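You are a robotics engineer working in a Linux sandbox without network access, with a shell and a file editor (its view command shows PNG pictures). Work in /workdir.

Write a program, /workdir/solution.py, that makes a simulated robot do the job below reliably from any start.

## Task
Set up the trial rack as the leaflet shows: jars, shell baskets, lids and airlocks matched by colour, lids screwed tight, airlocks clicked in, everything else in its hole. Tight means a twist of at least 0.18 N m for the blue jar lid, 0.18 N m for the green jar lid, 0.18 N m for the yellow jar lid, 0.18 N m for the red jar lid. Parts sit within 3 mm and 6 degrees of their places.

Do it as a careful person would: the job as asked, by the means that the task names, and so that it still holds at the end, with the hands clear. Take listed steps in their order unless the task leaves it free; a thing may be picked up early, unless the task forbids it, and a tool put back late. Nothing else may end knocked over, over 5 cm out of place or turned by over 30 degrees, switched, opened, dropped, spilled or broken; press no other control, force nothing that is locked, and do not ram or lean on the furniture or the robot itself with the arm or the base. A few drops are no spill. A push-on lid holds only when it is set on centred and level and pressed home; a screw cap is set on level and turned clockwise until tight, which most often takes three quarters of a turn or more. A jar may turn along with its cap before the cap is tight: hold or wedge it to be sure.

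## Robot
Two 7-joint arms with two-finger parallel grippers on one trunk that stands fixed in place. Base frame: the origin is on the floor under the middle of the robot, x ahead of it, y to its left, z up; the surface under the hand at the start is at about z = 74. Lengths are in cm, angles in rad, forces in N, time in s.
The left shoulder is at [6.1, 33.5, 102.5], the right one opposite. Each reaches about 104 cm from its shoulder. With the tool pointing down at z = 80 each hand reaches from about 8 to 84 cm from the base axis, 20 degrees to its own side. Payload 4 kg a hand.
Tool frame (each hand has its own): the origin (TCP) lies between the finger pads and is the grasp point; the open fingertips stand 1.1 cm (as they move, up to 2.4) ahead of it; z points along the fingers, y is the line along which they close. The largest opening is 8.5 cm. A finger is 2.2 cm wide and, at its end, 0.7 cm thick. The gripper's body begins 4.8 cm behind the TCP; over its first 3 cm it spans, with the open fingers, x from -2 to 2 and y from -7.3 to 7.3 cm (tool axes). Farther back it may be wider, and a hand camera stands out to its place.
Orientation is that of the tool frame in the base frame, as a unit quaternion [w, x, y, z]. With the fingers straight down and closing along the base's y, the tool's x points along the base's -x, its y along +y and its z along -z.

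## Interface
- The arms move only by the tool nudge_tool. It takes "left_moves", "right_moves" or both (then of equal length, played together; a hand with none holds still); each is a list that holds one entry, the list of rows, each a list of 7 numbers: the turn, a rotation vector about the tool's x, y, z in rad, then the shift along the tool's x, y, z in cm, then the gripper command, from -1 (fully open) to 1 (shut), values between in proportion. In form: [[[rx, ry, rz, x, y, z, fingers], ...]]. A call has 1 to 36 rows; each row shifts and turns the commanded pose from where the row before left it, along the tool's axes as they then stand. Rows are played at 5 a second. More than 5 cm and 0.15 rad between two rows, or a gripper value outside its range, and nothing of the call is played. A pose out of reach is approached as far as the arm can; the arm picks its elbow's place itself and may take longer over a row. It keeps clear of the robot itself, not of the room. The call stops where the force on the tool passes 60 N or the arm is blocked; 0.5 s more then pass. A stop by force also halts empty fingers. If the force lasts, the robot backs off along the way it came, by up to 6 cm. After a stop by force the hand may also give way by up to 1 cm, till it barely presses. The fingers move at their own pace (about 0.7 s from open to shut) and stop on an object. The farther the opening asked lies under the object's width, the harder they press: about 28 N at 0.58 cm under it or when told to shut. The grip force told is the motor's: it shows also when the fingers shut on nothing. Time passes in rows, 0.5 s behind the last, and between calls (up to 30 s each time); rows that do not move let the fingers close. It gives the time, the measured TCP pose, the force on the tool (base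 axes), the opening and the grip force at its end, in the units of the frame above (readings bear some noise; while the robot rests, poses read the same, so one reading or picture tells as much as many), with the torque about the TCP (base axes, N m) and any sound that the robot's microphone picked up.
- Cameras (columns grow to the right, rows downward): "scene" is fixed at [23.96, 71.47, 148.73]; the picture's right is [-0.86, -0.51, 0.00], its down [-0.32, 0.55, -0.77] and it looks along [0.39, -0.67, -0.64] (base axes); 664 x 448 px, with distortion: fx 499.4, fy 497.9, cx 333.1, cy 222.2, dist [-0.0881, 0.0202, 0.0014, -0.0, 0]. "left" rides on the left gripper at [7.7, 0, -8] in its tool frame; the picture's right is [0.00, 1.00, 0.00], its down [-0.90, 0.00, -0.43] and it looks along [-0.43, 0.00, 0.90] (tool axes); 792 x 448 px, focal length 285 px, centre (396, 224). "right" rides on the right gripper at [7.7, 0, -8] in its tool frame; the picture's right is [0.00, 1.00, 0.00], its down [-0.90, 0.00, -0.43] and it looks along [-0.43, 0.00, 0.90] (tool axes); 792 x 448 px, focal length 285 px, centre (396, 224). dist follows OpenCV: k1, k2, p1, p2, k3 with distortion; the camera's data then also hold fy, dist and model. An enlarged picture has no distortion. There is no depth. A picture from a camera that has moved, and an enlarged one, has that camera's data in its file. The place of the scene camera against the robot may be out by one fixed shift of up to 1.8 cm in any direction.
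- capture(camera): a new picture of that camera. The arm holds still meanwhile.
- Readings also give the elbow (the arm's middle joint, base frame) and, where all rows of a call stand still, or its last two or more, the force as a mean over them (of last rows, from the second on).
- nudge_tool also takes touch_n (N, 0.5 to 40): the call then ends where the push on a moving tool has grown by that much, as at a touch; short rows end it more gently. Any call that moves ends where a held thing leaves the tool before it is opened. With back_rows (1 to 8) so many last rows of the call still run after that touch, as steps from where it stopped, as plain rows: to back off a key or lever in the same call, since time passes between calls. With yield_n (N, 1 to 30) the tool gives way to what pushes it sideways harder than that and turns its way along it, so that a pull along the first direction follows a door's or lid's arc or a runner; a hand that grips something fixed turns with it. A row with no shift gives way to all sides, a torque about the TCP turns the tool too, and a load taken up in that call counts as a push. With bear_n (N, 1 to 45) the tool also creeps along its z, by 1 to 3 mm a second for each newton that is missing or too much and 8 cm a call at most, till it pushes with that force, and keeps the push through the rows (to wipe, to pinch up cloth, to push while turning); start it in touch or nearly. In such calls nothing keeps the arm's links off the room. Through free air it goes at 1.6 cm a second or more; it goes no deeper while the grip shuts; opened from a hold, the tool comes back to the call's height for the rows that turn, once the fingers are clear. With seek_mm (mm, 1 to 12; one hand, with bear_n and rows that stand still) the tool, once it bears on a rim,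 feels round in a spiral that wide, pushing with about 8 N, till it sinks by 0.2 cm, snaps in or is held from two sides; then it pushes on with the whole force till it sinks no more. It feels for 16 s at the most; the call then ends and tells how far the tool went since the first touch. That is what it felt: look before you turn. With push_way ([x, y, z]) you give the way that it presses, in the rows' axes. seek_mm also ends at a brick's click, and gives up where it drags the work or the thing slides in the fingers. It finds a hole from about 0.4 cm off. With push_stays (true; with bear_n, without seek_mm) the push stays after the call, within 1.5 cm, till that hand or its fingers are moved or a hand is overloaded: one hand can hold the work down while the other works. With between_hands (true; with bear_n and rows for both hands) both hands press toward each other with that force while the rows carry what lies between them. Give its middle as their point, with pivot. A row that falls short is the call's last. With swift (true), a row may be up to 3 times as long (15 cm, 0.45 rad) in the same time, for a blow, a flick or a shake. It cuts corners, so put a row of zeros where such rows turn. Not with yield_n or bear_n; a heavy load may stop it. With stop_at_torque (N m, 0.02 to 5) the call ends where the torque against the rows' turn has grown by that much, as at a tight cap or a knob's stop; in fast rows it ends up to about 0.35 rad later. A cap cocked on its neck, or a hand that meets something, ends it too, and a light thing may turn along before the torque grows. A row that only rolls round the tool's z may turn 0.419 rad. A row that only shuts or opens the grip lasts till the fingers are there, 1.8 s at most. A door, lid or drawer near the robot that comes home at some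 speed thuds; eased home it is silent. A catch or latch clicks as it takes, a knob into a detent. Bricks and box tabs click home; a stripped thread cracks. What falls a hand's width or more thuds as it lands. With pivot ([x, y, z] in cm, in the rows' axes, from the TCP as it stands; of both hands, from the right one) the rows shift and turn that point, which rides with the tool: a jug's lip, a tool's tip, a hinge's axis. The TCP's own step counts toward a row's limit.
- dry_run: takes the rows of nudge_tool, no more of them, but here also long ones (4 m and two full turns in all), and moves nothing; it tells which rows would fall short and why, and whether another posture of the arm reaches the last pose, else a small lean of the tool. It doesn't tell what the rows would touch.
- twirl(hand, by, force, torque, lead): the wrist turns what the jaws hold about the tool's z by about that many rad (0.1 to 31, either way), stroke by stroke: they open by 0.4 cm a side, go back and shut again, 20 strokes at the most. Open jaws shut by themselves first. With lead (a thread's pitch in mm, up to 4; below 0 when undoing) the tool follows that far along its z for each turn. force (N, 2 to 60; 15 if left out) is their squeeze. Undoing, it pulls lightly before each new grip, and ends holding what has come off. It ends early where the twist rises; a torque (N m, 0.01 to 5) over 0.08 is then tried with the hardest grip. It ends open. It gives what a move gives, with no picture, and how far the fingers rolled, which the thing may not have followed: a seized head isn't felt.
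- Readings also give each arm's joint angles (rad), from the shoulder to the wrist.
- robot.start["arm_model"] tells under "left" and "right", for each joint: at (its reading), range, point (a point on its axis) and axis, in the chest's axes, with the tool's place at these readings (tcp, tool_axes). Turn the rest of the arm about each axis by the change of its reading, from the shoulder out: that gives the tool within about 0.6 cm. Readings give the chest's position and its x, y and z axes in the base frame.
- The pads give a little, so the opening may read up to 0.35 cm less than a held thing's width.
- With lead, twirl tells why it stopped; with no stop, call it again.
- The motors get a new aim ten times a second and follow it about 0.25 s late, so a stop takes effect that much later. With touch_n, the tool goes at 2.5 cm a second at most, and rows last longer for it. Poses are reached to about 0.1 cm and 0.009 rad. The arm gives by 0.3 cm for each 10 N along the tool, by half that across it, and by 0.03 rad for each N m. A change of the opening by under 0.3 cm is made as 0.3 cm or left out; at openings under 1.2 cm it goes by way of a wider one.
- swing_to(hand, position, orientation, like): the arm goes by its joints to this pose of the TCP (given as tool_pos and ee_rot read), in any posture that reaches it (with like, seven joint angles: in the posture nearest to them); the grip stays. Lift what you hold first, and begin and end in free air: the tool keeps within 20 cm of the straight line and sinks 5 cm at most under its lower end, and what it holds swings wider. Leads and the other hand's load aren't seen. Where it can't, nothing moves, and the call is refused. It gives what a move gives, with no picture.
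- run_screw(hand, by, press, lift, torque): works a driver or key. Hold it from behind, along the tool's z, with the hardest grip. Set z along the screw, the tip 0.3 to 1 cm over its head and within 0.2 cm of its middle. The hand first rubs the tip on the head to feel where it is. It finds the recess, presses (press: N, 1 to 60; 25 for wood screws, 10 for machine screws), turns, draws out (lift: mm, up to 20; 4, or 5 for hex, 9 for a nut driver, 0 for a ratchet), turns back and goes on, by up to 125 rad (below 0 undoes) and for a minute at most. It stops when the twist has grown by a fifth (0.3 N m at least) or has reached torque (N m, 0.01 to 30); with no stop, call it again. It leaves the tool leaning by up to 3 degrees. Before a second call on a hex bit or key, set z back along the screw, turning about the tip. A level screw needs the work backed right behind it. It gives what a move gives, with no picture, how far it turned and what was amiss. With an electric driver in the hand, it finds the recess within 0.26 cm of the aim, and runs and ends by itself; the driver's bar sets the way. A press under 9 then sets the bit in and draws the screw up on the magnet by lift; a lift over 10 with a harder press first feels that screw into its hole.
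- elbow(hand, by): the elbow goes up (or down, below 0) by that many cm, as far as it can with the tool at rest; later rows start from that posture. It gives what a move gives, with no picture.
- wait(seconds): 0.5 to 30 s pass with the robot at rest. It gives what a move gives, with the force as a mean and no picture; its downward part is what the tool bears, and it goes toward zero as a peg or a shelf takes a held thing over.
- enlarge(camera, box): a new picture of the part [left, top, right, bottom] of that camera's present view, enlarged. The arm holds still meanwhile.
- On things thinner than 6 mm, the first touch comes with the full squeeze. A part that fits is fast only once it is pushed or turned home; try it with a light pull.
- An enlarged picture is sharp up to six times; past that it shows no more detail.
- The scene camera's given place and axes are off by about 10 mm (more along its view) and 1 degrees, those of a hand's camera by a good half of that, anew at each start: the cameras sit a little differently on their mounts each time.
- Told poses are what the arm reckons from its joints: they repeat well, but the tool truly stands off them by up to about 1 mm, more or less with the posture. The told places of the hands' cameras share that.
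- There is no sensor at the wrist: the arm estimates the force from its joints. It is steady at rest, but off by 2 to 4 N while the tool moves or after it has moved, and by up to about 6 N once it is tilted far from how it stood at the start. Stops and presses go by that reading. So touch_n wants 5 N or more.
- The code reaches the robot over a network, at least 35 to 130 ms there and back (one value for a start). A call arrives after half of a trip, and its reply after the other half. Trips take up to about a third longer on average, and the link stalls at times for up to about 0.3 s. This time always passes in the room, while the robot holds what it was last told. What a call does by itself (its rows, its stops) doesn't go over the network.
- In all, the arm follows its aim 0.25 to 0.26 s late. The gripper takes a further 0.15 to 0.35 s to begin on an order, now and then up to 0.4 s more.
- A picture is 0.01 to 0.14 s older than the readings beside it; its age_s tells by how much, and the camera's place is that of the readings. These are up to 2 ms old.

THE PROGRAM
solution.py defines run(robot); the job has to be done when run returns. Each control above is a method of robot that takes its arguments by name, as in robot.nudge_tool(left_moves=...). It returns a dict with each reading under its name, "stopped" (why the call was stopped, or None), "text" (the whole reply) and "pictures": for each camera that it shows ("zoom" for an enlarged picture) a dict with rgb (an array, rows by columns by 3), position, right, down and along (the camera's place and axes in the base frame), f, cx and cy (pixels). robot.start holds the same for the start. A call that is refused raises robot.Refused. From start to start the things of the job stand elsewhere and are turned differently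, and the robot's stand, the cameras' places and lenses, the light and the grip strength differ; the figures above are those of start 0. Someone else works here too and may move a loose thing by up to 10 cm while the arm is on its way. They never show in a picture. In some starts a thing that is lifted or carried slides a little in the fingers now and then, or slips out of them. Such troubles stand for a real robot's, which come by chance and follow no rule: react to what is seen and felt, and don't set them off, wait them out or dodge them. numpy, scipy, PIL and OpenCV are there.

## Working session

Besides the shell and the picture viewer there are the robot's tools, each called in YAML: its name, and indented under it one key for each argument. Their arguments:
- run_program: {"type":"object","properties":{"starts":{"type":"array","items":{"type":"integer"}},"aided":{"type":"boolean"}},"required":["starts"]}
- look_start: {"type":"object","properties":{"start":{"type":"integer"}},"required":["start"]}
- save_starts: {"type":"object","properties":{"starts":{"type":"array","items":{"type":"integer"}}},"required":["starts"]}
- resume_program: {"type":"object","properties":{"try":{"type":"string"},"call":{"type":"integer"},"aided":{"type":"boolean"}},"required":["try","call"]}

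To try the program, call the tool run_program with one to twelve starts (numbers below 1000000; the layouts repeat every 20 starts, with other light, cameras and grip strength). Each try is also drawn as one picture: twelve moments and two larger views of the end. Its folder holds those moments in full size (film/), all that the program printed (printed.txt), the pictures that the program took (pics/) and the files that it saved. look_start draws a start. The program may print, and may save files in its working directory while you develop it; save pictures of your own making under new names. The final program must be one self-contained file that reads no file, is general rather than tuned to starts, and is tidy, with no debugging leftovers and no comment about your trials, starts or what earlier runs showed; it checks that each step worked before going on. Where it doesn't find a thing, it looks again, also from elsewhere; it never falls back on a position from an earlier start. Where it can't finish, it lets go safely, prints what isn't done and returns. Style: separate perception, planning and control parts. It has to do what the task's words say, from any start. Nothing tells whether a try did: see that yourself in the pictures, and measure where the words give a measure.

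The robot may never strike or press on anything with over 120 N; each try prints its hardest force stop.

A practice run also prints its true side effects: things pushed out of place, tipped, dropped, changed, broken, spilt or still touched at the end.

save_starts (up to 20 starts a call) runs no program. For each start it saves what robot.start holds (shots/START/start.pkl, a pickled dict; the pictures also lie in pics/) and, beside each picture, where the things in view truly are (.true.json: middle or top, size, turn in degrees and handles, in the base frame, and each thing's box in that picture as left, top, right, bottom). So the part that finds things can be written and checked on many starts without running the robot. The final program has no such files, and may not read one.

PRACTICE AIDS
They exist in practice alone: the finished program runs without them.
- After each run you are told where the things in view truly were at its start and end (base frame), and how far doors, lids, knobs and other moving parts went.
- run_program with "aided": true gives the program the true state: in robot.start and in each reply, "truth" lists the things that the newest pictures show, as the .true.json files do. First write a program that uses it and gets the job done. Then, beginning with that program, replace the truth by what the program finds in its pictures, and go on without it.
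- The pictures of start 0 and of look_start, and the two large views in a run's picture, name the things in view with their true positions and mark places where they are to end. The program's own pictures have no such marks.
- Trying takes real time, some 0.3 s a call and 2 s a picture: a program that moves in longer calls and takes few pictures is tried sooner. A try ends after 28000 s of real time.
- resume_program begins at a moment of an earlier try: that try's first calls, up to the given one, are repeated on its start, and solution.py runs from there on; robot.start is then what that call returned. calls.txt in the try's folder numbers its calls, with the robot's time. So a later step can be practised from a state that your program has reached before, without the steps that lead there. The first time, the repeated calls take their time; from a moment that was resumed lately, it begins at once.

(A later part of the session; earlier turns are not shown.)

```bash
cd /workdir; sed -n 400,742p src/30_perception.py
```

```text
        self.unexplained, self.known = {view: view.variant() for view in views}, list(scene.fixtures)
        corners = combinations((-4.4, 2.7), (-2.9, 2.9), [0])
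        for view in self.unexplained.values():
            view.blank_wide_patches([YELLOW], 150)
            view.blank_wide_patches([WHITE], 45)
            if self.leaflet.pose is not None:
                view.blank(apply(self.leaflet.pose, self.leaflet.model.borders.points), 3, only=[WHITE])
            for colour, pocket in Rack.POCKETS.items():
                printed = [COLOUR_LABEL[colour], ROSY, ORANGE, AMBER, WHITE]
                view.blank(apply(self.rack.pose, pocket + corners), 2, only=printed)
        for thing in scene.located():
            self._account_for(thing)

    def _account_for(self, thing):
        shape = thing.model
        coloured = shape.vertices[[k + step for k, paint in enumerate(shape.paints) if paint == OWN for step in (0, 1)]]
        for view in self.unexplained.values():
            view.blank(apply(thing.pose, coloured.reshape(-1, 3)), 2, only=np.flatnonzero(LIKELIHOOD[thing.own] > 0))
            view.blank(apply(thing.pose, shape.skin), 1, only=[PALE, WHITE])
        self.known.append(thing)

    def _views_at(self, point):
        return [self.unexplained[view] for view in nearest_views(self.views, point)]

    def _votes(self, label, pixels):
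        """For each point of a grid, how much the views agree that it shows this colour."""
        hits = misses = 0
        for view, at in zip(self.unexplained.values(), pixels):
            matching = (LIKELIHOOD[label] > 0.4)[view.labels].astype(np.uint8)
            patches = cv2.morphologyEx(matching, cv2.MORPH_OPEN, np.ones((2, 2)))
            seen = view.variant(np.where(cv2.dilate(patches, np.ones((9, 9))), label, view.labels)).label_at(at)
            hits, misses = hits + (seen == label), misses + (seen == WOOD)
        agreement = np.where(hits >= min(2, len(self.views)), hits / (hits + 1.5 * misses + 1), 0)
        return ndimage.gaussian_filter(agreement, 0.7)

    def _guesses(self, thing, spot):
        """The best poses about a spot, standing and otherwise, each with its score."""
        views, shape = self._views_at(spot), thing.model
        anchor = shape.patches[shape.patch_paints == OWN].mean(0)
        for upright, count in ((True, 200), (False, 900)):
            tilts = np.zeros(count) if upright else self.rng.choice([0.9, 1.45, 1.57, 1.57, 1.57, np.pi], count)
            rots = turn(self.rng.uniform(0, 2 * np.pi, (count, 1)) * Z) @ turn(tilts[:, None] * Y)
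            anchors = anchor + self.rng.uniform(0, not upright, (count, 1)) * (shape.middle - anchor)
            poses = pose(spot + self.rng.normal(size=(count, 3)) - np.einsum("nij,nj->ni", rots, anchors), rots)
            scatter = spread(0.9, 0 if upright else 0.3, yaw=0.4)
            place, score = climb_colours(thing, poses, views, scatter, 4, self.rng, self._settled(thing), 60)
            yield score / max(len(views), 3), thing.at(place)

    def _settled(self, thing):
        """Keeps poses out of the table, and from floating far over what lies under them."""
        def settle(poses):
            lowest = (thing.model.skin @ poses[:, 2, :3].T).min(0) + poses[:, 2, 3]
            under = Rack.floor(apply(inverse(self.rack.pose), poses[:, :3, 3]) * [0.8, 0.9, 1]) + Rack.TOP
            return shifted(poses, (np.clip(lowest, Rack.TABLE - 0.1, under + 2.0) - lowest)[:, None] * Z)
        return settle

    def _variants(self, thing, scatter, settle=None):
        """Fitted poses near the thing's own, which the colours alone can't tell apart."""
        views = self._views_at(thing.middle)
        variants = [thing.at(climb_colours(thing, thing.pose[None], views, scatter, 4, self.rng, settle, 80)[0])]
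        if thing.kind.reversed_about:
            variants = [each for each in (variants[0], variants[0].reversed()) if each.pose[2, 2] > -0.45]
        return [each.at(fit_edges(each, nearest_views(self.views, each.middle), self.known, spread(0.5, 0.15))[0])
                for each in variants]

    def _judge(self, thing):
        """Support for a pose by edges and colours, and the thing at that pose once it is fitted."""
        views = nearest_views(self.views, thing.middle)
        place, evidence = locate(thing, views, self.known)
        colours = colour_scores(thing, place[None], self._views_at(thing.middle))[0] / max(len(views), 3)
        merit = colours * evidence.support * outline_strength(thing.at(place), views, self.known) ** 2
        likely = np.interp(angle_between(place[:3, 2], Z), *zip(*self.TILT_ODDS))
        credible = evidence.support > 0.68 and merit > 0.45
        return merit * likely * credible, right_way_round(thing.at(place), views, self.known, 1.0)

    def _identify(self, things, spot):
        guesses = [guess for thing in things for guess in self._guesses(thing, spot)]
        guesses.sort(key=lambda guess: -guess[0])
        verdicts = [self._judge(variant) for score, guess in guesses[:3] if score > max(0.8, 0.65 * guesses[0][0])
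                    for variant in self._variants(guess, spread(0.3, 0.1), self._settled(guess))]
        merit, thing = max(verdicts, key=lambda verdict: verdict[0], default=(0, None))
        return thing if merit > 0 else None

    def confirm(self, thing, places):
        """The thing's fitted pose, if it is at or near one of these places."""
        guesses = [thing.at(place) for place in places]
        guesses += [variant for guess in guesses for variant in self._variants(guess, spread(0.8, 0.12))]
        merit, thing = max(map(self._judge, guesses), key=lambda verdict: verdict[0], default=(0, None))
        if merit > 0:
            self._account_for(thing)
            return thing.pose
        return None

    def search(self, things, low, high):
        """Gives poses for those of the things that are found between two corners."""
        grid = np.stack(np.meshgrid(*(np.arange(a, b, 0.9) for a, b in zip(low, high)), indexing="ij"), -1)
        pixels = [view.project(grid.astype(np.float32)).astype(np.float32) for view in self.views]
        room = grid[..., 2] > Rack.TABLE
        if self.leaflet.pose is not None:
            room &= self.leaflet.model.distance(apply(inverse(self.leaflet.pose), grid)) > 1.8
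        found = {}
        for label in sorted({thing.own for thing in things}):
            wanted, untried, misses = [thing for thing in things if thing.own == label], room.copy(), 0
            lately = [np.linalg.norm((grid - thing.last_pose[:3, 3])[..., :2], axis=-1) < 14 for thing in wanted
                      if thing.last_pose is not None]
            while wanted and misses < 5 + 5 * len(lately):
                votes = self._votes(label, pixels) * untried
                if votes.max() < 0.15:
                    break
                spot = grid[np.unravel_index((votes * (1 + np.any(lately, axis=0))).argmax(), votes.shape)]
                untried &= np.linalg.norm(grid - spot, axis=-1) > 2.5
                thing = self._identify(wanted, spot)
                if thing:
                    found[thing.name] = thing.pose
                    wanted = [other for other in wanted if other.name != thing.name]
                    self._account_for(thing)
                misses += not thing
        return found


def nearest_views(views, point, count=6):
    showing = [view for view in views if view.shows(point)]
    return sorted(showing, key=lambda view: np.linalg.norm(view.eye - point))[:count]


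def outline_strength(thing, views, blockers):
    """How strongly the pictures show all of a thing's edges, the faint ones of glass too."""
    strengths = [np.zeros(20)]
    for view in views:
        edges = visible_edges(thing, view, blockers, glass=True)
        if len(edges.points):
            _, offsets, trust, _ = trace_edges(edges, view, 2)
            strengths.append(np.where(np.abs(offsets) < 1.0, trust, 0))
    return np.concatenate(strengths).mean()


def glass_contrast(thing, views, blockers):
    """How much bluer the pictures are just inside the edges of a thing's glass than just outside of them."""
    steps = [np.zeros(5)]
    for view in views:
        edges = visible_edges(thing, view, blockers, glass=True)
        edges = edges.only(edges.paints == GLASS)
        across = picture_normals(edges, view) * view.focal / np.linalg.norm(thing.middle - view.eye)
        at = view.project(edges.points)
        inner, outer = (view.rgb[view.index(at + offset * across)] + 4.0 for offset in (-0.3, 0.1))
        steps.append(np.log(inner[:, 2] / inner[:, 0] * outer[:, 0] / outer[:, 2]).clip(0, 0.3))
    return np.concatenate(steps).mean()


def ink_contrast(thing, views, blockers):
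    """How much the brightness varies over the upper part of the marker's face, which is written on."""
    contrasts = []
    for view in views:
        side = np.sign(apply(inverse(thing.pose), [view.eye])[0, 0])
        points = apply(thing.pose, combinations([0.3 * side], np.arange(-1.5, 1.55, 0.1), np.arange(3.3, 5.45, 0.1)))
        seen = view.shows(points) & in_sight(points, view.eye, blockers)
        if seen.mean() > 0.5:
            contrasts.append(np.log(view.rgb[view.index(view.project(points[seen]))].mean(1) + 4).std())
    return np.mean(contrasts or [np.nan])


def right_way_round(thing, views, blockers, margin):
    """Only a fallen jar's glass and a fallen marker's ink tell which end is which. The thing is reversed if that
    fits better by the margin."""
    clue = {JAR: glass_contrast, MARKER: ink_contrast}.get(thing.kind) if thing.pose[2, 2] < 0.8 else None
    if clue and clue(thing.reversed(), views, blockers) > margin * clue(thing, views, blockers):
        return thing.reversed()
    return thing


def locate(thing, views, blockers):
    """Fits a thing's edges; where it proves to stand on the board or the table, it is set exactly so."""
    place, evidence = fit_edges(thing, views, blockers, spread(0.4, 0.12), (3, 2))
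    for floor in (Rack.BOARD, Rack.TABLE):
        if place[2, 2] > np.cos(0.2) and abs(place[2, 3] - floor) < 0.45:
            level = moved(place, np.r_[0, 0, 0, swing(place[:3, 2], Z)], 1.6 * thing.model.middle)
            level[2, 3] = floor
            doubt = spread(0.3, 0.0005, 0.04, 0.15)
            level, level_evidence = fit_edges(thing.at(level), views, blockers, doubt, (3, 2, 2))
            if level_evidence.support > evidence.support - 0.07:
                return level, level_evidence
    return place, evidence


def fit_held(thing, tool, views, blockers, rng):
    """A held part's pose and the support for it. It may have slid or swivelled between the pads, and sit askew."""
    back, askew = inverse(tool), thing.kind.askew
    slip, play = np.array([1, 0, 1, 0, 0.25, 0]), np.array([0, 0.03, 0, askew, 0, askew])
    thing, views = thing.at(back @ thing.pose), [view.variant(frame=back) for view in views]
    blockers, pivot = [other.at(back @ other.pose) for other in blockers], inverse(thing.pose)[2, 3] * Z
    link = np.eye(6)
    link[:3, 3:] = np.cross(np.eye(3), thing.middle - apply(thing.pose, [pivot])[0]).T
    doubt = link * (0.12 * slip + 0.5 * play + spread(0.05, 0.004)) ** 2 @ link.T
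    tries = moved(thing.pose, rng.normal(size=(500, 6)) * 0.9 * slip, pivot)
    coloured, _ = climb_colours(thing, tries, views, 0.4 * slip, 5, rng)
    fits = [fit_edges(thing, views, blockers, doubt, (6, 4, 3, 2))]
    swivelled = moved(thing.pose, np.outer([0.3, -0.3, 0.6, -0.6, 0.9, -0.9, 1.2, -1.2], np.r_[0, 0, 0, Y]), pivot)
    for guess in (thing.pose, coloured, *swivelled):
        tries = moved(guess, rng.normal(size=(4000, 6)) * (0.4 * slip + play) * rng.uniform(0.3, 1.2, (4000, 1)), pivot)
        scorer = outline_scorer(thing.at(guess), views, blockers)
        outlined, _ = climb(scorer, tries, pivot, 0.2 * slip + 1.5 * play, 4, rng, count=500)
        fits.append(fit_edges(thing.at(outlined), views, blockers, doubt, (3, 2, 2)))
        if len(fits) > 2 and max(evidence.support for _, evidence in fits) > 0.68:
            break

    def merit(place):
        seen = [edge_evidence(thing.at(place), view, blockers, 2) for view in views]
        ends = [0 * Z, thing.model.height * Z]
        return (outline_scorer(thing.at(place), views, blockers)(place[None])[0]
                + np.mean([np.log((each.fitting + 5) / (each.expected + 8)) for each in seen])
                - 0.16 * np.linalg.norm(apply(place, ends) - apply(thing.pose, ends), axis=1).max())

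    place, evidence = max(fits, key=lambda fit: merit(fit[0]))
    return tool @ place, evidence.support


class Scene:
    """What is known of the things on the table. A part without a pose is not found yet, lost or in a hand."""

    def __init__(self, rng):
        self.rng = rng
        self.rack, self.leaflet, self.fixtures = Thing("rack", Rack()), Thing("leaflet", Leaflet()), []
        self.handled, self.fastened = set(), set()         # the latter: lids that are tight, airlocks that have clicked
        self.parts = [Thing(f"{colour} {kind.name}", kind.shape, COLOUR_LABEL[colour], kind, colour)
                      for kind in (JAR, BASKET, LID, AIRLOCK) for colour in COLOURS]
        self.parts += [Thing(kind.name, kind.shape, own, kind)
                       for kind, own in ((FUNNEL, PINK), (BOTTLE, AMBER), (MARKER, WHITE), (CUP, ORANGE))]

    def set_rack(self, place):
        self.rack.pose = place
        self.fixtures = [Thing("fixture", shape, pose=place @ pose([*at, Rack.BOARD - Rack.TOP]))
                         for at, shape in Rack.FIXTURES]

    def located(self):
        return [part for part in self.parts if part.pose is not None]

    def solids(self, but=None):
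        return self.fixtures + [part for part in self.located() if but is None or part.name != but.name]

    def below(self, part):
        """The part that has to be in its place before this one, if any."""
        kind = STANDS_ON.get(part.kind)
        return next((other for other in self.parts if other.kind is kind and other.colour == part.colour), None)

    def seat(self, part):
        """The pose in which a part belongs. Where it goes on another part, it follows that one's play in the pocket."""
        hole = Rack.POCKETS[part.colour] if part.colour else Rack.HOLES[part.kind]
        seat, below = self.rack.pose @ pose(hole + part.kind.seat * Z), self.below(part)
        if below and self.is_seated(below):
            seat[:2, 3] = (seat[:2, 3] + 2 * below.middle[:2]) / 3
        return seat

    def height_over_seat(self, part):
        """For a part that stands upright in line with its seat; otherwise infinite."""
        if part.pose is None:
            return np.inf
        local = inverse(self.seat(part)) @ part.pose
        aside = np.linalg.norm(apply(local, [part.model.middle])[0, :2])
        in_line = aside < 0.3 and angle_between(local[:3, 2], Z) < 0.09
        return local[2, 3] if in_line else np.inf

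    def is_seated(self, part):
        return -0.9 < self.height_over_seat(part) < 0.22

    def is_engaged(self, part):
        """Whether a part has gone into or onto what takes it, be it all the way or not."""
        return -0.9 < self.height_over_seat(part) < part.kind.entry - part.kind.seat - 0.15

    def is_done(self, part):
        return part in self.fastened and self.is_engaged(part) if part.kind in (LID, AIRLOCK) else self.is_seated(part)

    def is_covered(self, part):
        return any(self.below(other) is part and self.is_engaged(other) for other in self.parts)

    def refit(self, part, views, doubt):
        """Makes a part's pose fit fresh views, if they show enough; it loses its pose if they don't bear it out."""
        others = self.solids(part)
        if sum(len(visible_edges(part, view, others).points) for view in views) < 12:
            return True
        tries = moved(part.pose, self.rng.normal(size=(1500, 6)) * 1.5 * doubt, part.model.middle)
        scorer = outline_scorer(part, views, others)
        outlined, _ = climb(scorer, tries, part.model.middle, 0.7 * doubt, 3, self.rng, count=300)
        for guess, reaches in ((part.pose, (8, 5, 3, 2, 2)), (outlined, (3, 2, 2))):
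            place, evidence = fit_edges(part.at(guess), views, others, doubt, reaches)
            share = colour_share(part.at(place), views, others)
            if evidence.support > max(0.52, 1.15 - share) or (evidence.support > 0.6 and evidence.fitting > 100):
                part.pose = right_way_round(part.at(place), views, others, 1.25).pose
                return True
        part.lose()
        return False

    def revise(self, views, parts):
        """Holds the parts' poses against fresh views. Those that are not there lose their pose, and are returned."""
        lost = []
        for part in parts:
            seen_in, others = nearest_views(views, part.middle), self.solids(part)
            place, evidence = fit_edges(part, seen_in, others, spread(0.25, 0.01, 0.1, 0.03), (5, 3, 2))
            share = colour_share(part, seen_in, others)
            outline_gone = evidence.expected > 30 and evidence.support < 0.5 and share < 0.7
            colour_gone = share < 0.3 and evidence.fitting < 50
            shift = np.linalg.norm(part.at(place).middle - part.middle)
            if outline_gone or colour_gone:
                lost.append(part)
            elif len(seen_in) > 2 and evidence.support > 0.75 and shift > 0.3:
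                part.pose = locate(part.at(place), seen_in, others)[0]
        for part in lost:
            part.lose()
        return lost

    def follow_rack(self, views):
        """The rack stands loose on its board; where it has moved, so has what sits in it."""
        rough, _ = climb_colours(self.rack, self.rack.pose[None], views, spread(0.8, 0, 0, 0.04), 5, self.rng)
        doubt = spread(0.5, 0.0005, 0.02, 0.04)
        place, evidence = fit_edges(self.rack.at(rough), views, self.located(), doubt, (8, 6, 4, 3, 2))
        if evidence.support > 0.72:
            motion = place @ inverse(self.rack.pose)
            for thing in [self.rack, self.fixtures[0], *filter(self.is_engaged, self.parts)]:
                thing.pose = motion @ thing.pose

    def is_complete(self):
        return all(thing.pose is not None for thing in (self.leaflet, *self.parts))

    def update(self, views):
        """Checks what is known against views of the whole table, and searches them for the rest."""
        if self.leaflet.pose is None:
            self.leaflet.pose = find_leaflet(self.leaflet, self.rack, views, self.rng)
        if self.handled:
            self.follow_rack(views)
        self.revise(views, [part for part in self.located() if not self.is_covered(part)])
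        missing = [part for part in self.parts if part.pose is None]
        if not missing:
            return
        finder, centre = Finder(views, self, self.rng), self.rack.pose[:3, 3]
        for part in missing:
            usual = [self.seat(part)] * (part in self.handled)
            usual += [self.rack.pose @ pose(Rack.MARKER_STAND)] * (part.kind is MARKER)
            part.pose = finder.confirm(part, usual + [part.last_pose] * (part.last_pose is not None))
        elsewhere = [part for part in missing if part.pose is None]
        found = finder.search(elsewhere, centre + [-30, -68, -4.3], centre + [28, 68, 8])
        for part in missing:
            part.pose = found.get(part.name, part.pose)
            if part.kind is MARKER and part.pose is not None and part.pose[:3, 0] @ (Z - X) > 0:
                part.pose = spun(part.pose, [np.pi])[0]        # its faces are alike; the nearer or upper is the front
```

```bash
cd /workdir; cat src/60_control.py
```

```text
# ======================================================================================================
# Control
# ======================================================================================================

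class Mishap(Exception):
    """A step did not go as planned."""


class Body:
    """The arms and their cameras: turns tool poses into the robot's calls, and keeps the newest readings."""

    MAX_ROWS = 36
    PICTURE = np.array([792, 448])

    def __init__(self, robot):
        self.robot = robot
        self.arms = {hand: Kinematics(hand, robot.start) for hand in HANDS}
        self.tools, self.joints, self.openings = {}, {}, {}
        self.snaps, self.camera_offsets = 0, {hand: [] for hand in HANDS}
        self._note(robot.start)
        self.asked = dict(self.openings)

    def _note(self, reply):
        self.snaps += "snap" in reply["text"]
        for hand in HANDS:
            rot = Rotation.from_quat(np.roll(reply[f"{hand}_ee_rot"], -1)).as_matrix()
            self.tools[hand] = pose(reply[f"{hand}_tool_pos"], rot)
            self.joints[hand], self.openings[hand] = np.array(reply[f"{hand}_joint angles"]), reply[f"{hand}_opening"]
        return reply

    def play(self, hand, path, opening=None, **manner):
        """Takes the tool through poses, one a row, unless the call is stopped. Gives the last reply."""
        self.asked[hand] = self.asked[hand] if opening is None else opening
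        steps = inverse(np.concatenate([[self.tools[hand]], path[:-1]])) @ path
        fingers = np.clip(1 - 2 * self.asked[hand] / Gripper.MAX_OPENING, -1, 1)
        rows = np.c_[rotvec_of(steps[:, :3, :3]), steps[:, :3, 3], np.full(len(steps), fingers)]
        for batch in np.array_split(rows, 1 + (len(rows) - 1) // self.MAX_ROWS):
            reply = self._note(self.robot.nudge_tool(**{f"{hand}_moves": [batch.tolist()]}, **manner))
            if reply["stopped"]:
                break
        return reply

    def travel(self, hand, path, opening=None, **manner):
        """Follows a path that should be free."""
        reply = self.play(hand, path, opening, **manner)
        if reply["stopped"] or np.linalg.norm((self.tools[hand] - path[-1])[:3, 3]) > 1.0:
            raise Mishap(f"the {hand} hand did not get through ({reply['stopped'] or 'it fell short'})")

    def line_to(self, hand, end, step=3.5):
        return line(self.tools[hand], end, step)

    def rise(self, hand, by):
        return self.play(hand, self.line_to(hand, shifted(self.tools[hand], by * Z), 2.0))

    def stay(self, hand, opening=None, rows=1, **manner):
        return self.play(hand, np.tile(self.tools[hand], (rows, 1, 1)), opening, **manner)

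    def swing(self, hand, end):
        """Takes the arm by its joints to a pose, in its preferred posture. Tells whether there was such a way."""
        quaternion = np.roll(Rotation.from_matrix(end[:3, :3]).as_quat(), 1)
        try:
            self._note(self.robot.swing_to(hand=hand, position=end[:3, 3].tolist(), orientation=quaternion.tolist(),
                                           like=self.arms[hand].solve(end)[0][0].tolist()))
        except self.robot.Refused:
            return False
        return True

    def twirl(self, hand, by, torque):
        return self._note(self.robot.twirl(hand=hand, by=by, force=15, torque=torque, lead=10 * THREAD_PITCH))

    def _picture(self, hand, target):
        if target is None:
            return self.robot.capture(camera=hand)["pictures"][hand]
        local = apply(inverse(self.tools[hand] @ Gripper.CAMERA), [target])[0]
        half = self.PICTURE / 2 / np.clip(local[2] / Gripper.FOCAL / 0.045, 1.2, 5)
        centre = np.clip(local[:2] / local[2] * Gripper.FOCAL + self.PICTURE / 2, half, self.PICTURE - half)
        box = np.r_[centre - half, centre + half].round().astype(int).tolist()
        return self.robot.enlarge(camera=hand, box=box)["pictures"]["zoom"]

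    def shoot(self, hand, target=None):
        """All that a hand's camera sees, or what is around a point, enlarged. The camera's pose is told with less
        noise than the tool's, so the tool's is taken from it, by their usual offset."""
        picture = self._picture(hand, target)
        axes = np.transpose([picture[way] for way in ("right", "down", "along")])
        told = pose(picture["position"], Rotation.from_matrix(axes).as_matrix())
        self.camera_offsets[hand].append(twist_between(Gripper.CAMERA, inverse(self.tools[hand]) @ told, 0 * X))
        self.tools[hand] = told @ inverse(moved(Gripper.CAMERA, np.median(self.camera_offsets[hand], axis=0), 0 * X))
        return Shot(hand, picture, told, self.tools[hand], self._hulls(hand))

    def _hulls(self, hand):
        """Sets of points around those parts of the robot that a hand's camera may see."""
        other = other_hand(hand)
        blocks = [apply(self.tools[each], Gripper.fingers(self.openings[each]).reshape(-1, 8, 3)) for each in HANDS]
        housing = Gripper.body().reshape(-1, 8, 3)
        blocks += [apply(self.tools[hand], housing[:1]), apply(self.tools[other], housing)]
        elbow, wrist = self.arms[other].forward(self.joints[other][None])[1][0, [3, 5]]
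        blocks.append(np.linspace(elbow, wrist, 6)[:, None] + combinations(*3 * [(-4.5, 4.5)]))
        return np.concatenate(blocks)

    def holds_something(self, hand):
        return self.asked[hand] == 0 and self.openings[hand] > 0.2


class Lookout:
    """Takes the cameras round the table, and keeps the scene up to date."""

    # Places of the left tool (x, y, yaw and pitch in degrees); the right one takes their mirror images.
    FIRST_LOOKS = ((47, 20, 10, 10), (58, 10, 10, 15), (36, 30, 20, 0))                    # in the base frame
    ROUNDS = (((-12, 18, 5, 0), (-1, 19, 10, 15), (-3, 40, 25, 5),                         # about the rack
               (-18, 38, 60, -10), (-4, 28, 100, -25), (0, 20, 175, -10)),
              ((-20, 6, 20, 0), (-24, 28, 80, -5), (-12, 54, 70, 0),
               (4, 50, 40, 5), (8, 36, 150, -5), (2, 4, 90, 0)))

    def __init__(self, scene, body, planner):
        self.scene, self.body, self.planner = scene, body, planner
        self.balances, self.mounts = {}, {hand: np.eye(4) for hand in HANDS}

    def park(self, hand):
        """Takes an empty hand out of the way, and its arm into the preferred posture."""
        body, found = self.body, self.planner.route(hand, PARKS[hand], max(self.body.asked[hand], IDLE_OPENING))
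        if found:
            body.play(hand, found[0], IDLE_OPENING)
        if np.abs(body.joints[hand] - body.arms[hand].solve(PARKS[hand])[0][0]).max() < 0.45:
            return
        for end in (shifted(PARKS[hand], lift * Z) for lift in (2, 4, 7)):
            body.rise(hand, max(end[2, 3] - body.tools[hand][2, 3], 0))
            if body.swing(hand, end):
                return
            body.play(hand, body.line_to(hand, end))

    def view(self, hand, target=None):
        return View(self.body.shoot(hand, target), self.balances[hand], self.mounts[hand])

    def _tour(self, hand, origin, stations, balance=False):
        """Views from stations about a point; the first two may set the camera's colour balance."""
        shots = []
        for x, y, yaw, pitch in stations:
            rot = tool_rot(SIDE[hand] * np.radians(yaw)) @ turn(-np.radians(pitch) * Y)
            station = self.planner.within_reach(hand, pose(origin * [1, 1, 0] + [x, SIDE[hand] * y, 101], rot))
            found = self.planner.route(hand, station, IDLE_OPENING)
            if found:
                self.body.play(hand, found[0], IDLE_OPENING)
            shots.append(self.body.shoot(hand))
        self.park(hand)
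        if balance:
            self.balances[hand] = wood_balance([shot.picture["rgb"] for shot in shots[:2]])
        return [View(shot, self.balances[hand], self.mounts[hand]) for shot in shots]

    def _round(self, stations, balance=False):
        return [view for hand in HANDS for view in self._tour(hand, self.scene.rack.pose[:3, 3], stations, balance)]

    def find_rack(self):
        """Finds the rack, and by it how the cameras sit. Gives the views that were taken of it."""
        scene, views = self.scene, []
        for station in self.FIRST_LOOKS:
            views += [view for hand in HANDS for view in self._tour(hand, np.zeros(3), [station], balance=not views)]
            rough = find_rack(scene.rack, views, scene.rng)
            if rough is not None:
                scene.set_rack(rough)
                near_views = self._round(self.ROUNDS[0], balance=True)
                place, mounts, sightings = calibrate(scene.rack, near_views, scene.rng)
                if sightings >= 2:
                    self.mounts = mounts
                    scene.set_rack(place)
                    return near_views
        return None

    def survey(self, views=None):
        """Checks what is known and searches for the rest; looks from other places too if something is still missing."""
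        views = views or self._round(self.ROUNDS[0])
        self.scene.update(views)
        if not self.scene.is_complete():
            self.scene.update(views + self._round(self.ROUNDS[1]))

    def post(self, hand, target, beside):
        """Sends an idle hand to watch a point in line with the other hand's pads. Tells whether it got there."""
        across = beside[:3, 1] * np.copysign(1, beside[1, 1] * SIDE[hand] - 0.3 * beside[0, 1])
        path = self.planner.route_to_view(hand, target, unit(across - 0.3 * X), 0.7)
        if path is None:
            return False
        try:
            self.body.travel(hand, path)
        except Mishap:
            self.park(hand)
            return False
        return True

    def close_views(self, hand, target, watched, blockers):
        """The working hand's view and, if the other hand watches, its enlarged view; both set right by the rack."""
        views = [self.view(hand)] + ([self.view(other_hand(hand), target)] if watched else [])
        return [anchored(view, self.scene.rack, blockers) for view in views]


class Handler:
    """Takes up parts and sets them down, one hand at a time."""

    TOUCH, FIRM = 6.0, 14.0
    TAPS = ((0.15, 0), (-0.15, 0), (0.08, 0.18), (-0.08, -0.18), (-0.08, 0.18), (0.08, -0.18), (0.3, 0), (-0.3, 0))

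    def __init__(self, scene, body, planner, lookout):
        self.scene, self.body, self.planner, self.lookout = scene, body, planner, lookout
        self.hand, self.load, self.watched = HANDS[0], None, False

    # ---- taking up

    def _last_look(self, part):
        """Fits a part to a close view. Gives those of it and its loose neighbours that are not where they were."""
        scene, view, axis = self.scene, self.lookout.view(self.hand), part.pose[:3, 2]
        loose = [other for other in scene.located() if other is not part and not scene.is_engaged(other)]
        lost = scene.revise([view], [other for other in loose if np.linalg.norm(other.middle - part.middle) < 18])
        doubt = spread(0.3, 0.002, 0.03, 0.06) if axis[2] > 0.999 else spread(0.3, 0.03, 0.1, 0.06)
        stayed = scene.refit(part, [view], doubt) and angle_between(axis, part.pose[:3, 2]) < 0.4
        return lost + [part] * (not stayed)

    def _reach(self, part, pick):
        """Brings the open fingers round a part. Where the last look has raised doubts before, and a survey has
        then found the part in the same place, that survey counts."""
        body, hand, surveyed = self.body, pick.hand, {each: each.pose for each in self.scene.parts}
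        self.hand, is_confirmed = hand, bool(self.planner.failed_picks(part))
        found = self.planner.route(hand, self.planner.lookout(part, pick), pick.opening)
        if not found:
            raise Mishap(f"there is no way to the {part.name}")
        body.travel(hand, found[0], pick.opening)
        for lost in self._last_look(part):
            if not is_confirmed:
                raise Mishap(f"the {lost.name} is not where it was")
            lost.pose = surveyed[lost]
        body.travel(hand, body.line_to(hand, pick.hover(part)))
        if body.play(hand, body.line_to(hand, part.pose @ pick.grasp, 0.48), touch_n=self.TOUCH + 2)["stopped"]:
            part.lose()
            raise Mishap(f"the fingers met something on their way to the {part.name}")

    def take(self, part, pick):
        self._reach(part, pick)
        self.body.stay(self.hand, 0)
        if abs(self.body.openings[self.hand] - pick.grip.width + 0.1) > 0.35:
            self.body.stay(self.hand, pick.opening)
            part.lose()
            raise Mishap(f"the fingers did not get hold of the {part.name}")
        self.load, part.pose = Load(part, inverse(pick.grasp), pick.grip), None
        self.scene.handled.add(part)
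        self.scene.fastened.discard(part)

    # ---- setting down

    def _carry(self, path, **manner):
        self.body.travel(self.hand, path, **manner)
        self._check_hold()

    def _check_hold(self):
        if not self.body.holds_something(self.hand):
            raise Mishap(f"the {self.load.part.name} slipped out of the fingers")

    def _bring(self, berth):
        """Carries the load over a berth; where it has to fit in there, the other hand comes to watch."""
        self.dismiss_watcher()
        path = self.planner.route_to_berth(self.hand, self.load, berth)
        if path is None:
            raise Mishap(f"there is no way to set the {self.load.part.name} down")
        self._carry(path)
        if berth.lead_in:
            tool = self.body.tools[self.hand]
            self.watched = self.lookout.post(other_hand(self.hand), self.load.at(tool).pose[:3, 3], tool)

    def _measure(self):
        """Looks how the load sits in the fingers, and gives it at its true pose."""
        self._check_hold()
        held, solids = self.load.at(self.body.tools[self.hand]), self.scene.solids()
        own, *others = self.lookout.close_views(self.hand, held.pose[:3, 3], self.watched, solids + [held])
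        views = [own.variant(own.all_labels), *others]
        place, support = fit_held(self.load.at(own.tool), own.tool, views, solids, self.scene.rng)
        if support > 0.5:
            self.load.pose = inverse(own.tool) @ place
        return self.load.at(own.tool)

    def _line_up(self, berth):
        """Sets the load exactly over its berth, and gives the tool's pose that will seat it."""
        for _ in range(5):
            goal = berth.correction(self._measure()) @ self.body.tools[self.hand]
            over = shifted(goal, (berth.lead_in + HOVER) * Z)
            error = twist_between(self.body.tools[self.hand], over, 0 * X)
            size = max(np.linalg.norm(error[:2]), abs(error[2]) / 2, 8 * np.linalg.norm(error[3:]))
            if size > 1.5:
                self._bring(berth)
                continue
            self._carry(self.body.line_to(self.hand, over))
            if size < 0.35:
                return goal
        raise Mishap(f"the {self.load.part.name} could not be lined up")

    def _touch(self, goal):
        """Goes down till the load meets something; gives how far the tool then is over its goal."""
        self.body.play(self.hand, self.body.line_to(self.hand, shifted(goal, -1.5 * Z), 0.3), touch_n=self.TOUCH)
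        self._check_hold()
        return self.body.tools[self.hand][2, 3] - goal[2, 3]

    def _bear(self, goal, force, **manner):
        """Presses straight down and eases off again; gives how far the tool then is over its goal."""
        down = (self.body.tools[self.hand][:3, :3].T @ -Z).tolist()
        self.body.stay(self.hand, rows=6, bear_n=force, push_way=down, **manner)
        self.body.stay(self.hand, rows=4, bear_n=self.TOUCH - 1, push_way=down)
        self._check_hold()
        return self.body.tools[self.hand][2, 3] - goal[2, 3]

    def _click_in(self, goal, force):
        snaps = self.body.snaps
        for extra in (0, 5):
            if self.body.snaps == snaps:
                self._bear(goal, force + extra)

    def _tap_round(self, goal, berth, gap):
        """Touches down here and there about the goal, till the load sinks in. Gives the gap that is left."""
        for offset in self.TAPS:
            if gap < berth.lead_in / 2:
                break
            aim, height = shifted(goal, berth.pose[:3, :2] @ offset), max(gap, berth.lead_in) + 0.4
            self.body.rise(self.hand, height - gap)
            self._carry(self.body.line_to(self.hand, shifted(aim, height * Z)))
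            gap = self._touch(aim)
        return gap

    def _insert(self, goal, berth, attempt):
        """Lowers the load and pushes it home; tells whether it went in. On a rim it taps or feels round, by turns."""
        snaps, gap = self.body.snaps, self._touch(goal)
        if attempt > 0 and berth.lead_in / 2 < gap < berth.lead_in + 0.6:
            gap = self._tap_round(goal, berth, gap) if attempt % 2 else self._bear(goal, self.FIRM, seek_mm=3)
        went_in = -0.7 < gap < berth.lead_in / 2
        if went_in and berth.push and self.body.snaps == snaps:
            self._click_in(goal, berth.push)
        elif went_in and gap > 0.2:
            self._bear(goal, self.FIRM)
        if berth.push and self.body.snaps > snaps:
            self.scene.fastened.add(self.load.part)
            return True
        return went_in

    def _let_go(self, berth):
        """Opens the fingers, lifts them off and looks whether the part has stayed."""
        part, grip = self.load.part, self.load.grip
        part.pose, self.load = self.load.at(self.body.tools[self.hand]).pose, None
        self.body.stay(self.hand, grip.width + 2 * RELEASE_GAP)
        part.pose = berth.correction(part) @ part.pose
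        self._leave(part)

    def _leave(self, part):
        top = apply(part.pose, part.model.skin)[:, 2].max()
        self.body.rise(self.hand, top + 5.0 - self.body.tools[self.hand][2, 3])
        views = self.lookout.close_views(self.hand, part.middle, self.watched, self.scene.solids())
        if not self.scene.refit(part, views, spread(0.2, 0.03, 0.3, 0.05)):
            raise Mishap(f"the {part.name} did not stay where it was put")

    def place(self, berth):
        self._bring(berth)
        for attempt in range(6):
            goal = self._line_up(berth)
            if self._insert(goal, berth, attempt) if berth.lead_in else self._touch(goal) < 1.0:
                return self._let_go(berth)
            self._carry(self.body.line_to(self.hand, shifted(goal, (berth.lead_in + HOVER) * Z), 1.5))
        raise Mishap(f"the {self.load.part.name} did not go in")

    def press_home(self, part, pick):
        """Grips a part that is in line with its seat but not home, and pushes it down."""
        berth, snaps = self.planner.berth(part), self.body.snaps
        gap = self.scene.height_over_seat(part)
        self.take(part, pick)
        goal = shifted(self.body.tools[self.hand], -gap * Z)
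        if berth.push:
            self._click_in(goal, berth.push)
        else:
            self._bear(goal, self.FIRM)
        if self.body.snaps > snaps:
            self.scene.fastened.add(part)
        self._let_go(berth)

    # ---- screwing

    def _twirl(self):
        """Lets the wrist turn the lid, till the twist rises twice running."""
        stops = 0
        for _ in range(5):
            stops = stops + 1 if "torque asked for" in self.body.twirl(self.hand, 12, LID_TORQUE)["text"] else 0
            if stops == 2:
                return True
        return False

    def _stroke(self, lid, screwing):
        """Turns the lid stroke by stroke with a leaning tool, till the twist rises, and at once so in the next one."""
        body, hand, stopped = self.body, self.hand, False
        for _ in range(14):
            frames = lid.pose @ screwing.stroke
            frames = shifted(frames, -np.outer(np.arange(len(frames)), Z) * THREAD_PITCH / len(AZIMUTHS))
            body.stay(hand, 0)
            path = np.concatenate([line(a, b, roll=0.05) for a, b in zip(frames, frames[1:])])
            stopped, stopped_before = body.play(hand, path, stop_at_torque=LID_TORQUE)["stopped"], stopped
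            body.stay(hand, screwing.pick.opening)
            reached = np.argmin(np.linalg.norm(frames[:, :3, 0] - body.tools[hand][:3, 0], axis=1))
            lid.pose = shifted(lid.pose, (frames[reached] - frames[0])[2, 3] * Z)
            if stopped and stopped_before and reached <= 1:
                return True
            back = lid.pose @ screwing.stroke[reached::-1]
            body.travel(hand, np.concatenate([line(a, b) for a, b in zip([body.tools[hand], *back], back)]))
        return False

    def screw_down(self, lid, screwing):
        """Turns a lid till it is tight; that counts only at the end of its thread."""
        self._reach(lid, screwing.pick)
        start = self.body.tools[self.hand][2, 3]
        lid_pose = lid.pose
        tight = self._twirl() if screwing.upright else self._stroke(lid, screwing)
        lid.pose = shifted(lid_pose, (self.body.tools[self.hand][2, 3] - start) * Z)
        self.body.stay(self.hand, screwing.pick.opening)
        self._leave(lid)
        if tight and self.scene.height_over_seat(lid) < LID_TIGHT_SEAT - LID.seat + 0.2:
            self.scene.fastened.add(lid)

    # ---- leaving off

    def dismiss_watcher(self):
        if self.watched:
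            self.watched = False
            self.lookout.park(other_hand(self.hand))

    def withdraw(self):
        self.dismiss_watcher()
        self.lookout.park(self.hand)

    def recover(self):
        """After a mishap: sets down what is still held, frees the fingers and withdraws."""
        body, hand = self.body, self.hand
        if self.load:
            body.stay(hand, rows=4)
            held = self.load.at(body.tools[hand])
            self.load.part.last_pose = held.pose
            for rest in self.planner.resting_places(held, held.middle):
                if self.load and body.holds_something(hand):
                    with contextlib.suppress(Mishap):
                        self.place(rest)
        if self.load and body.holds_something(hand):
            self.dismiss_watcher()
            body.play(hand, body.line_to(hand, shifted(body.tools[hand], -25 * Z), 0.5), touch_n=self.TOUCH)
            body.stay(hand, body.openings[hand] + 2 * RELEASE_GAP)
        self.load = None
        body.rise(hand, max(98 - body.tools[hand][2, 3], 0))
        for each in (other_hand(hand), hand):
            self.lookout.park(each)
        self.watched = False
```

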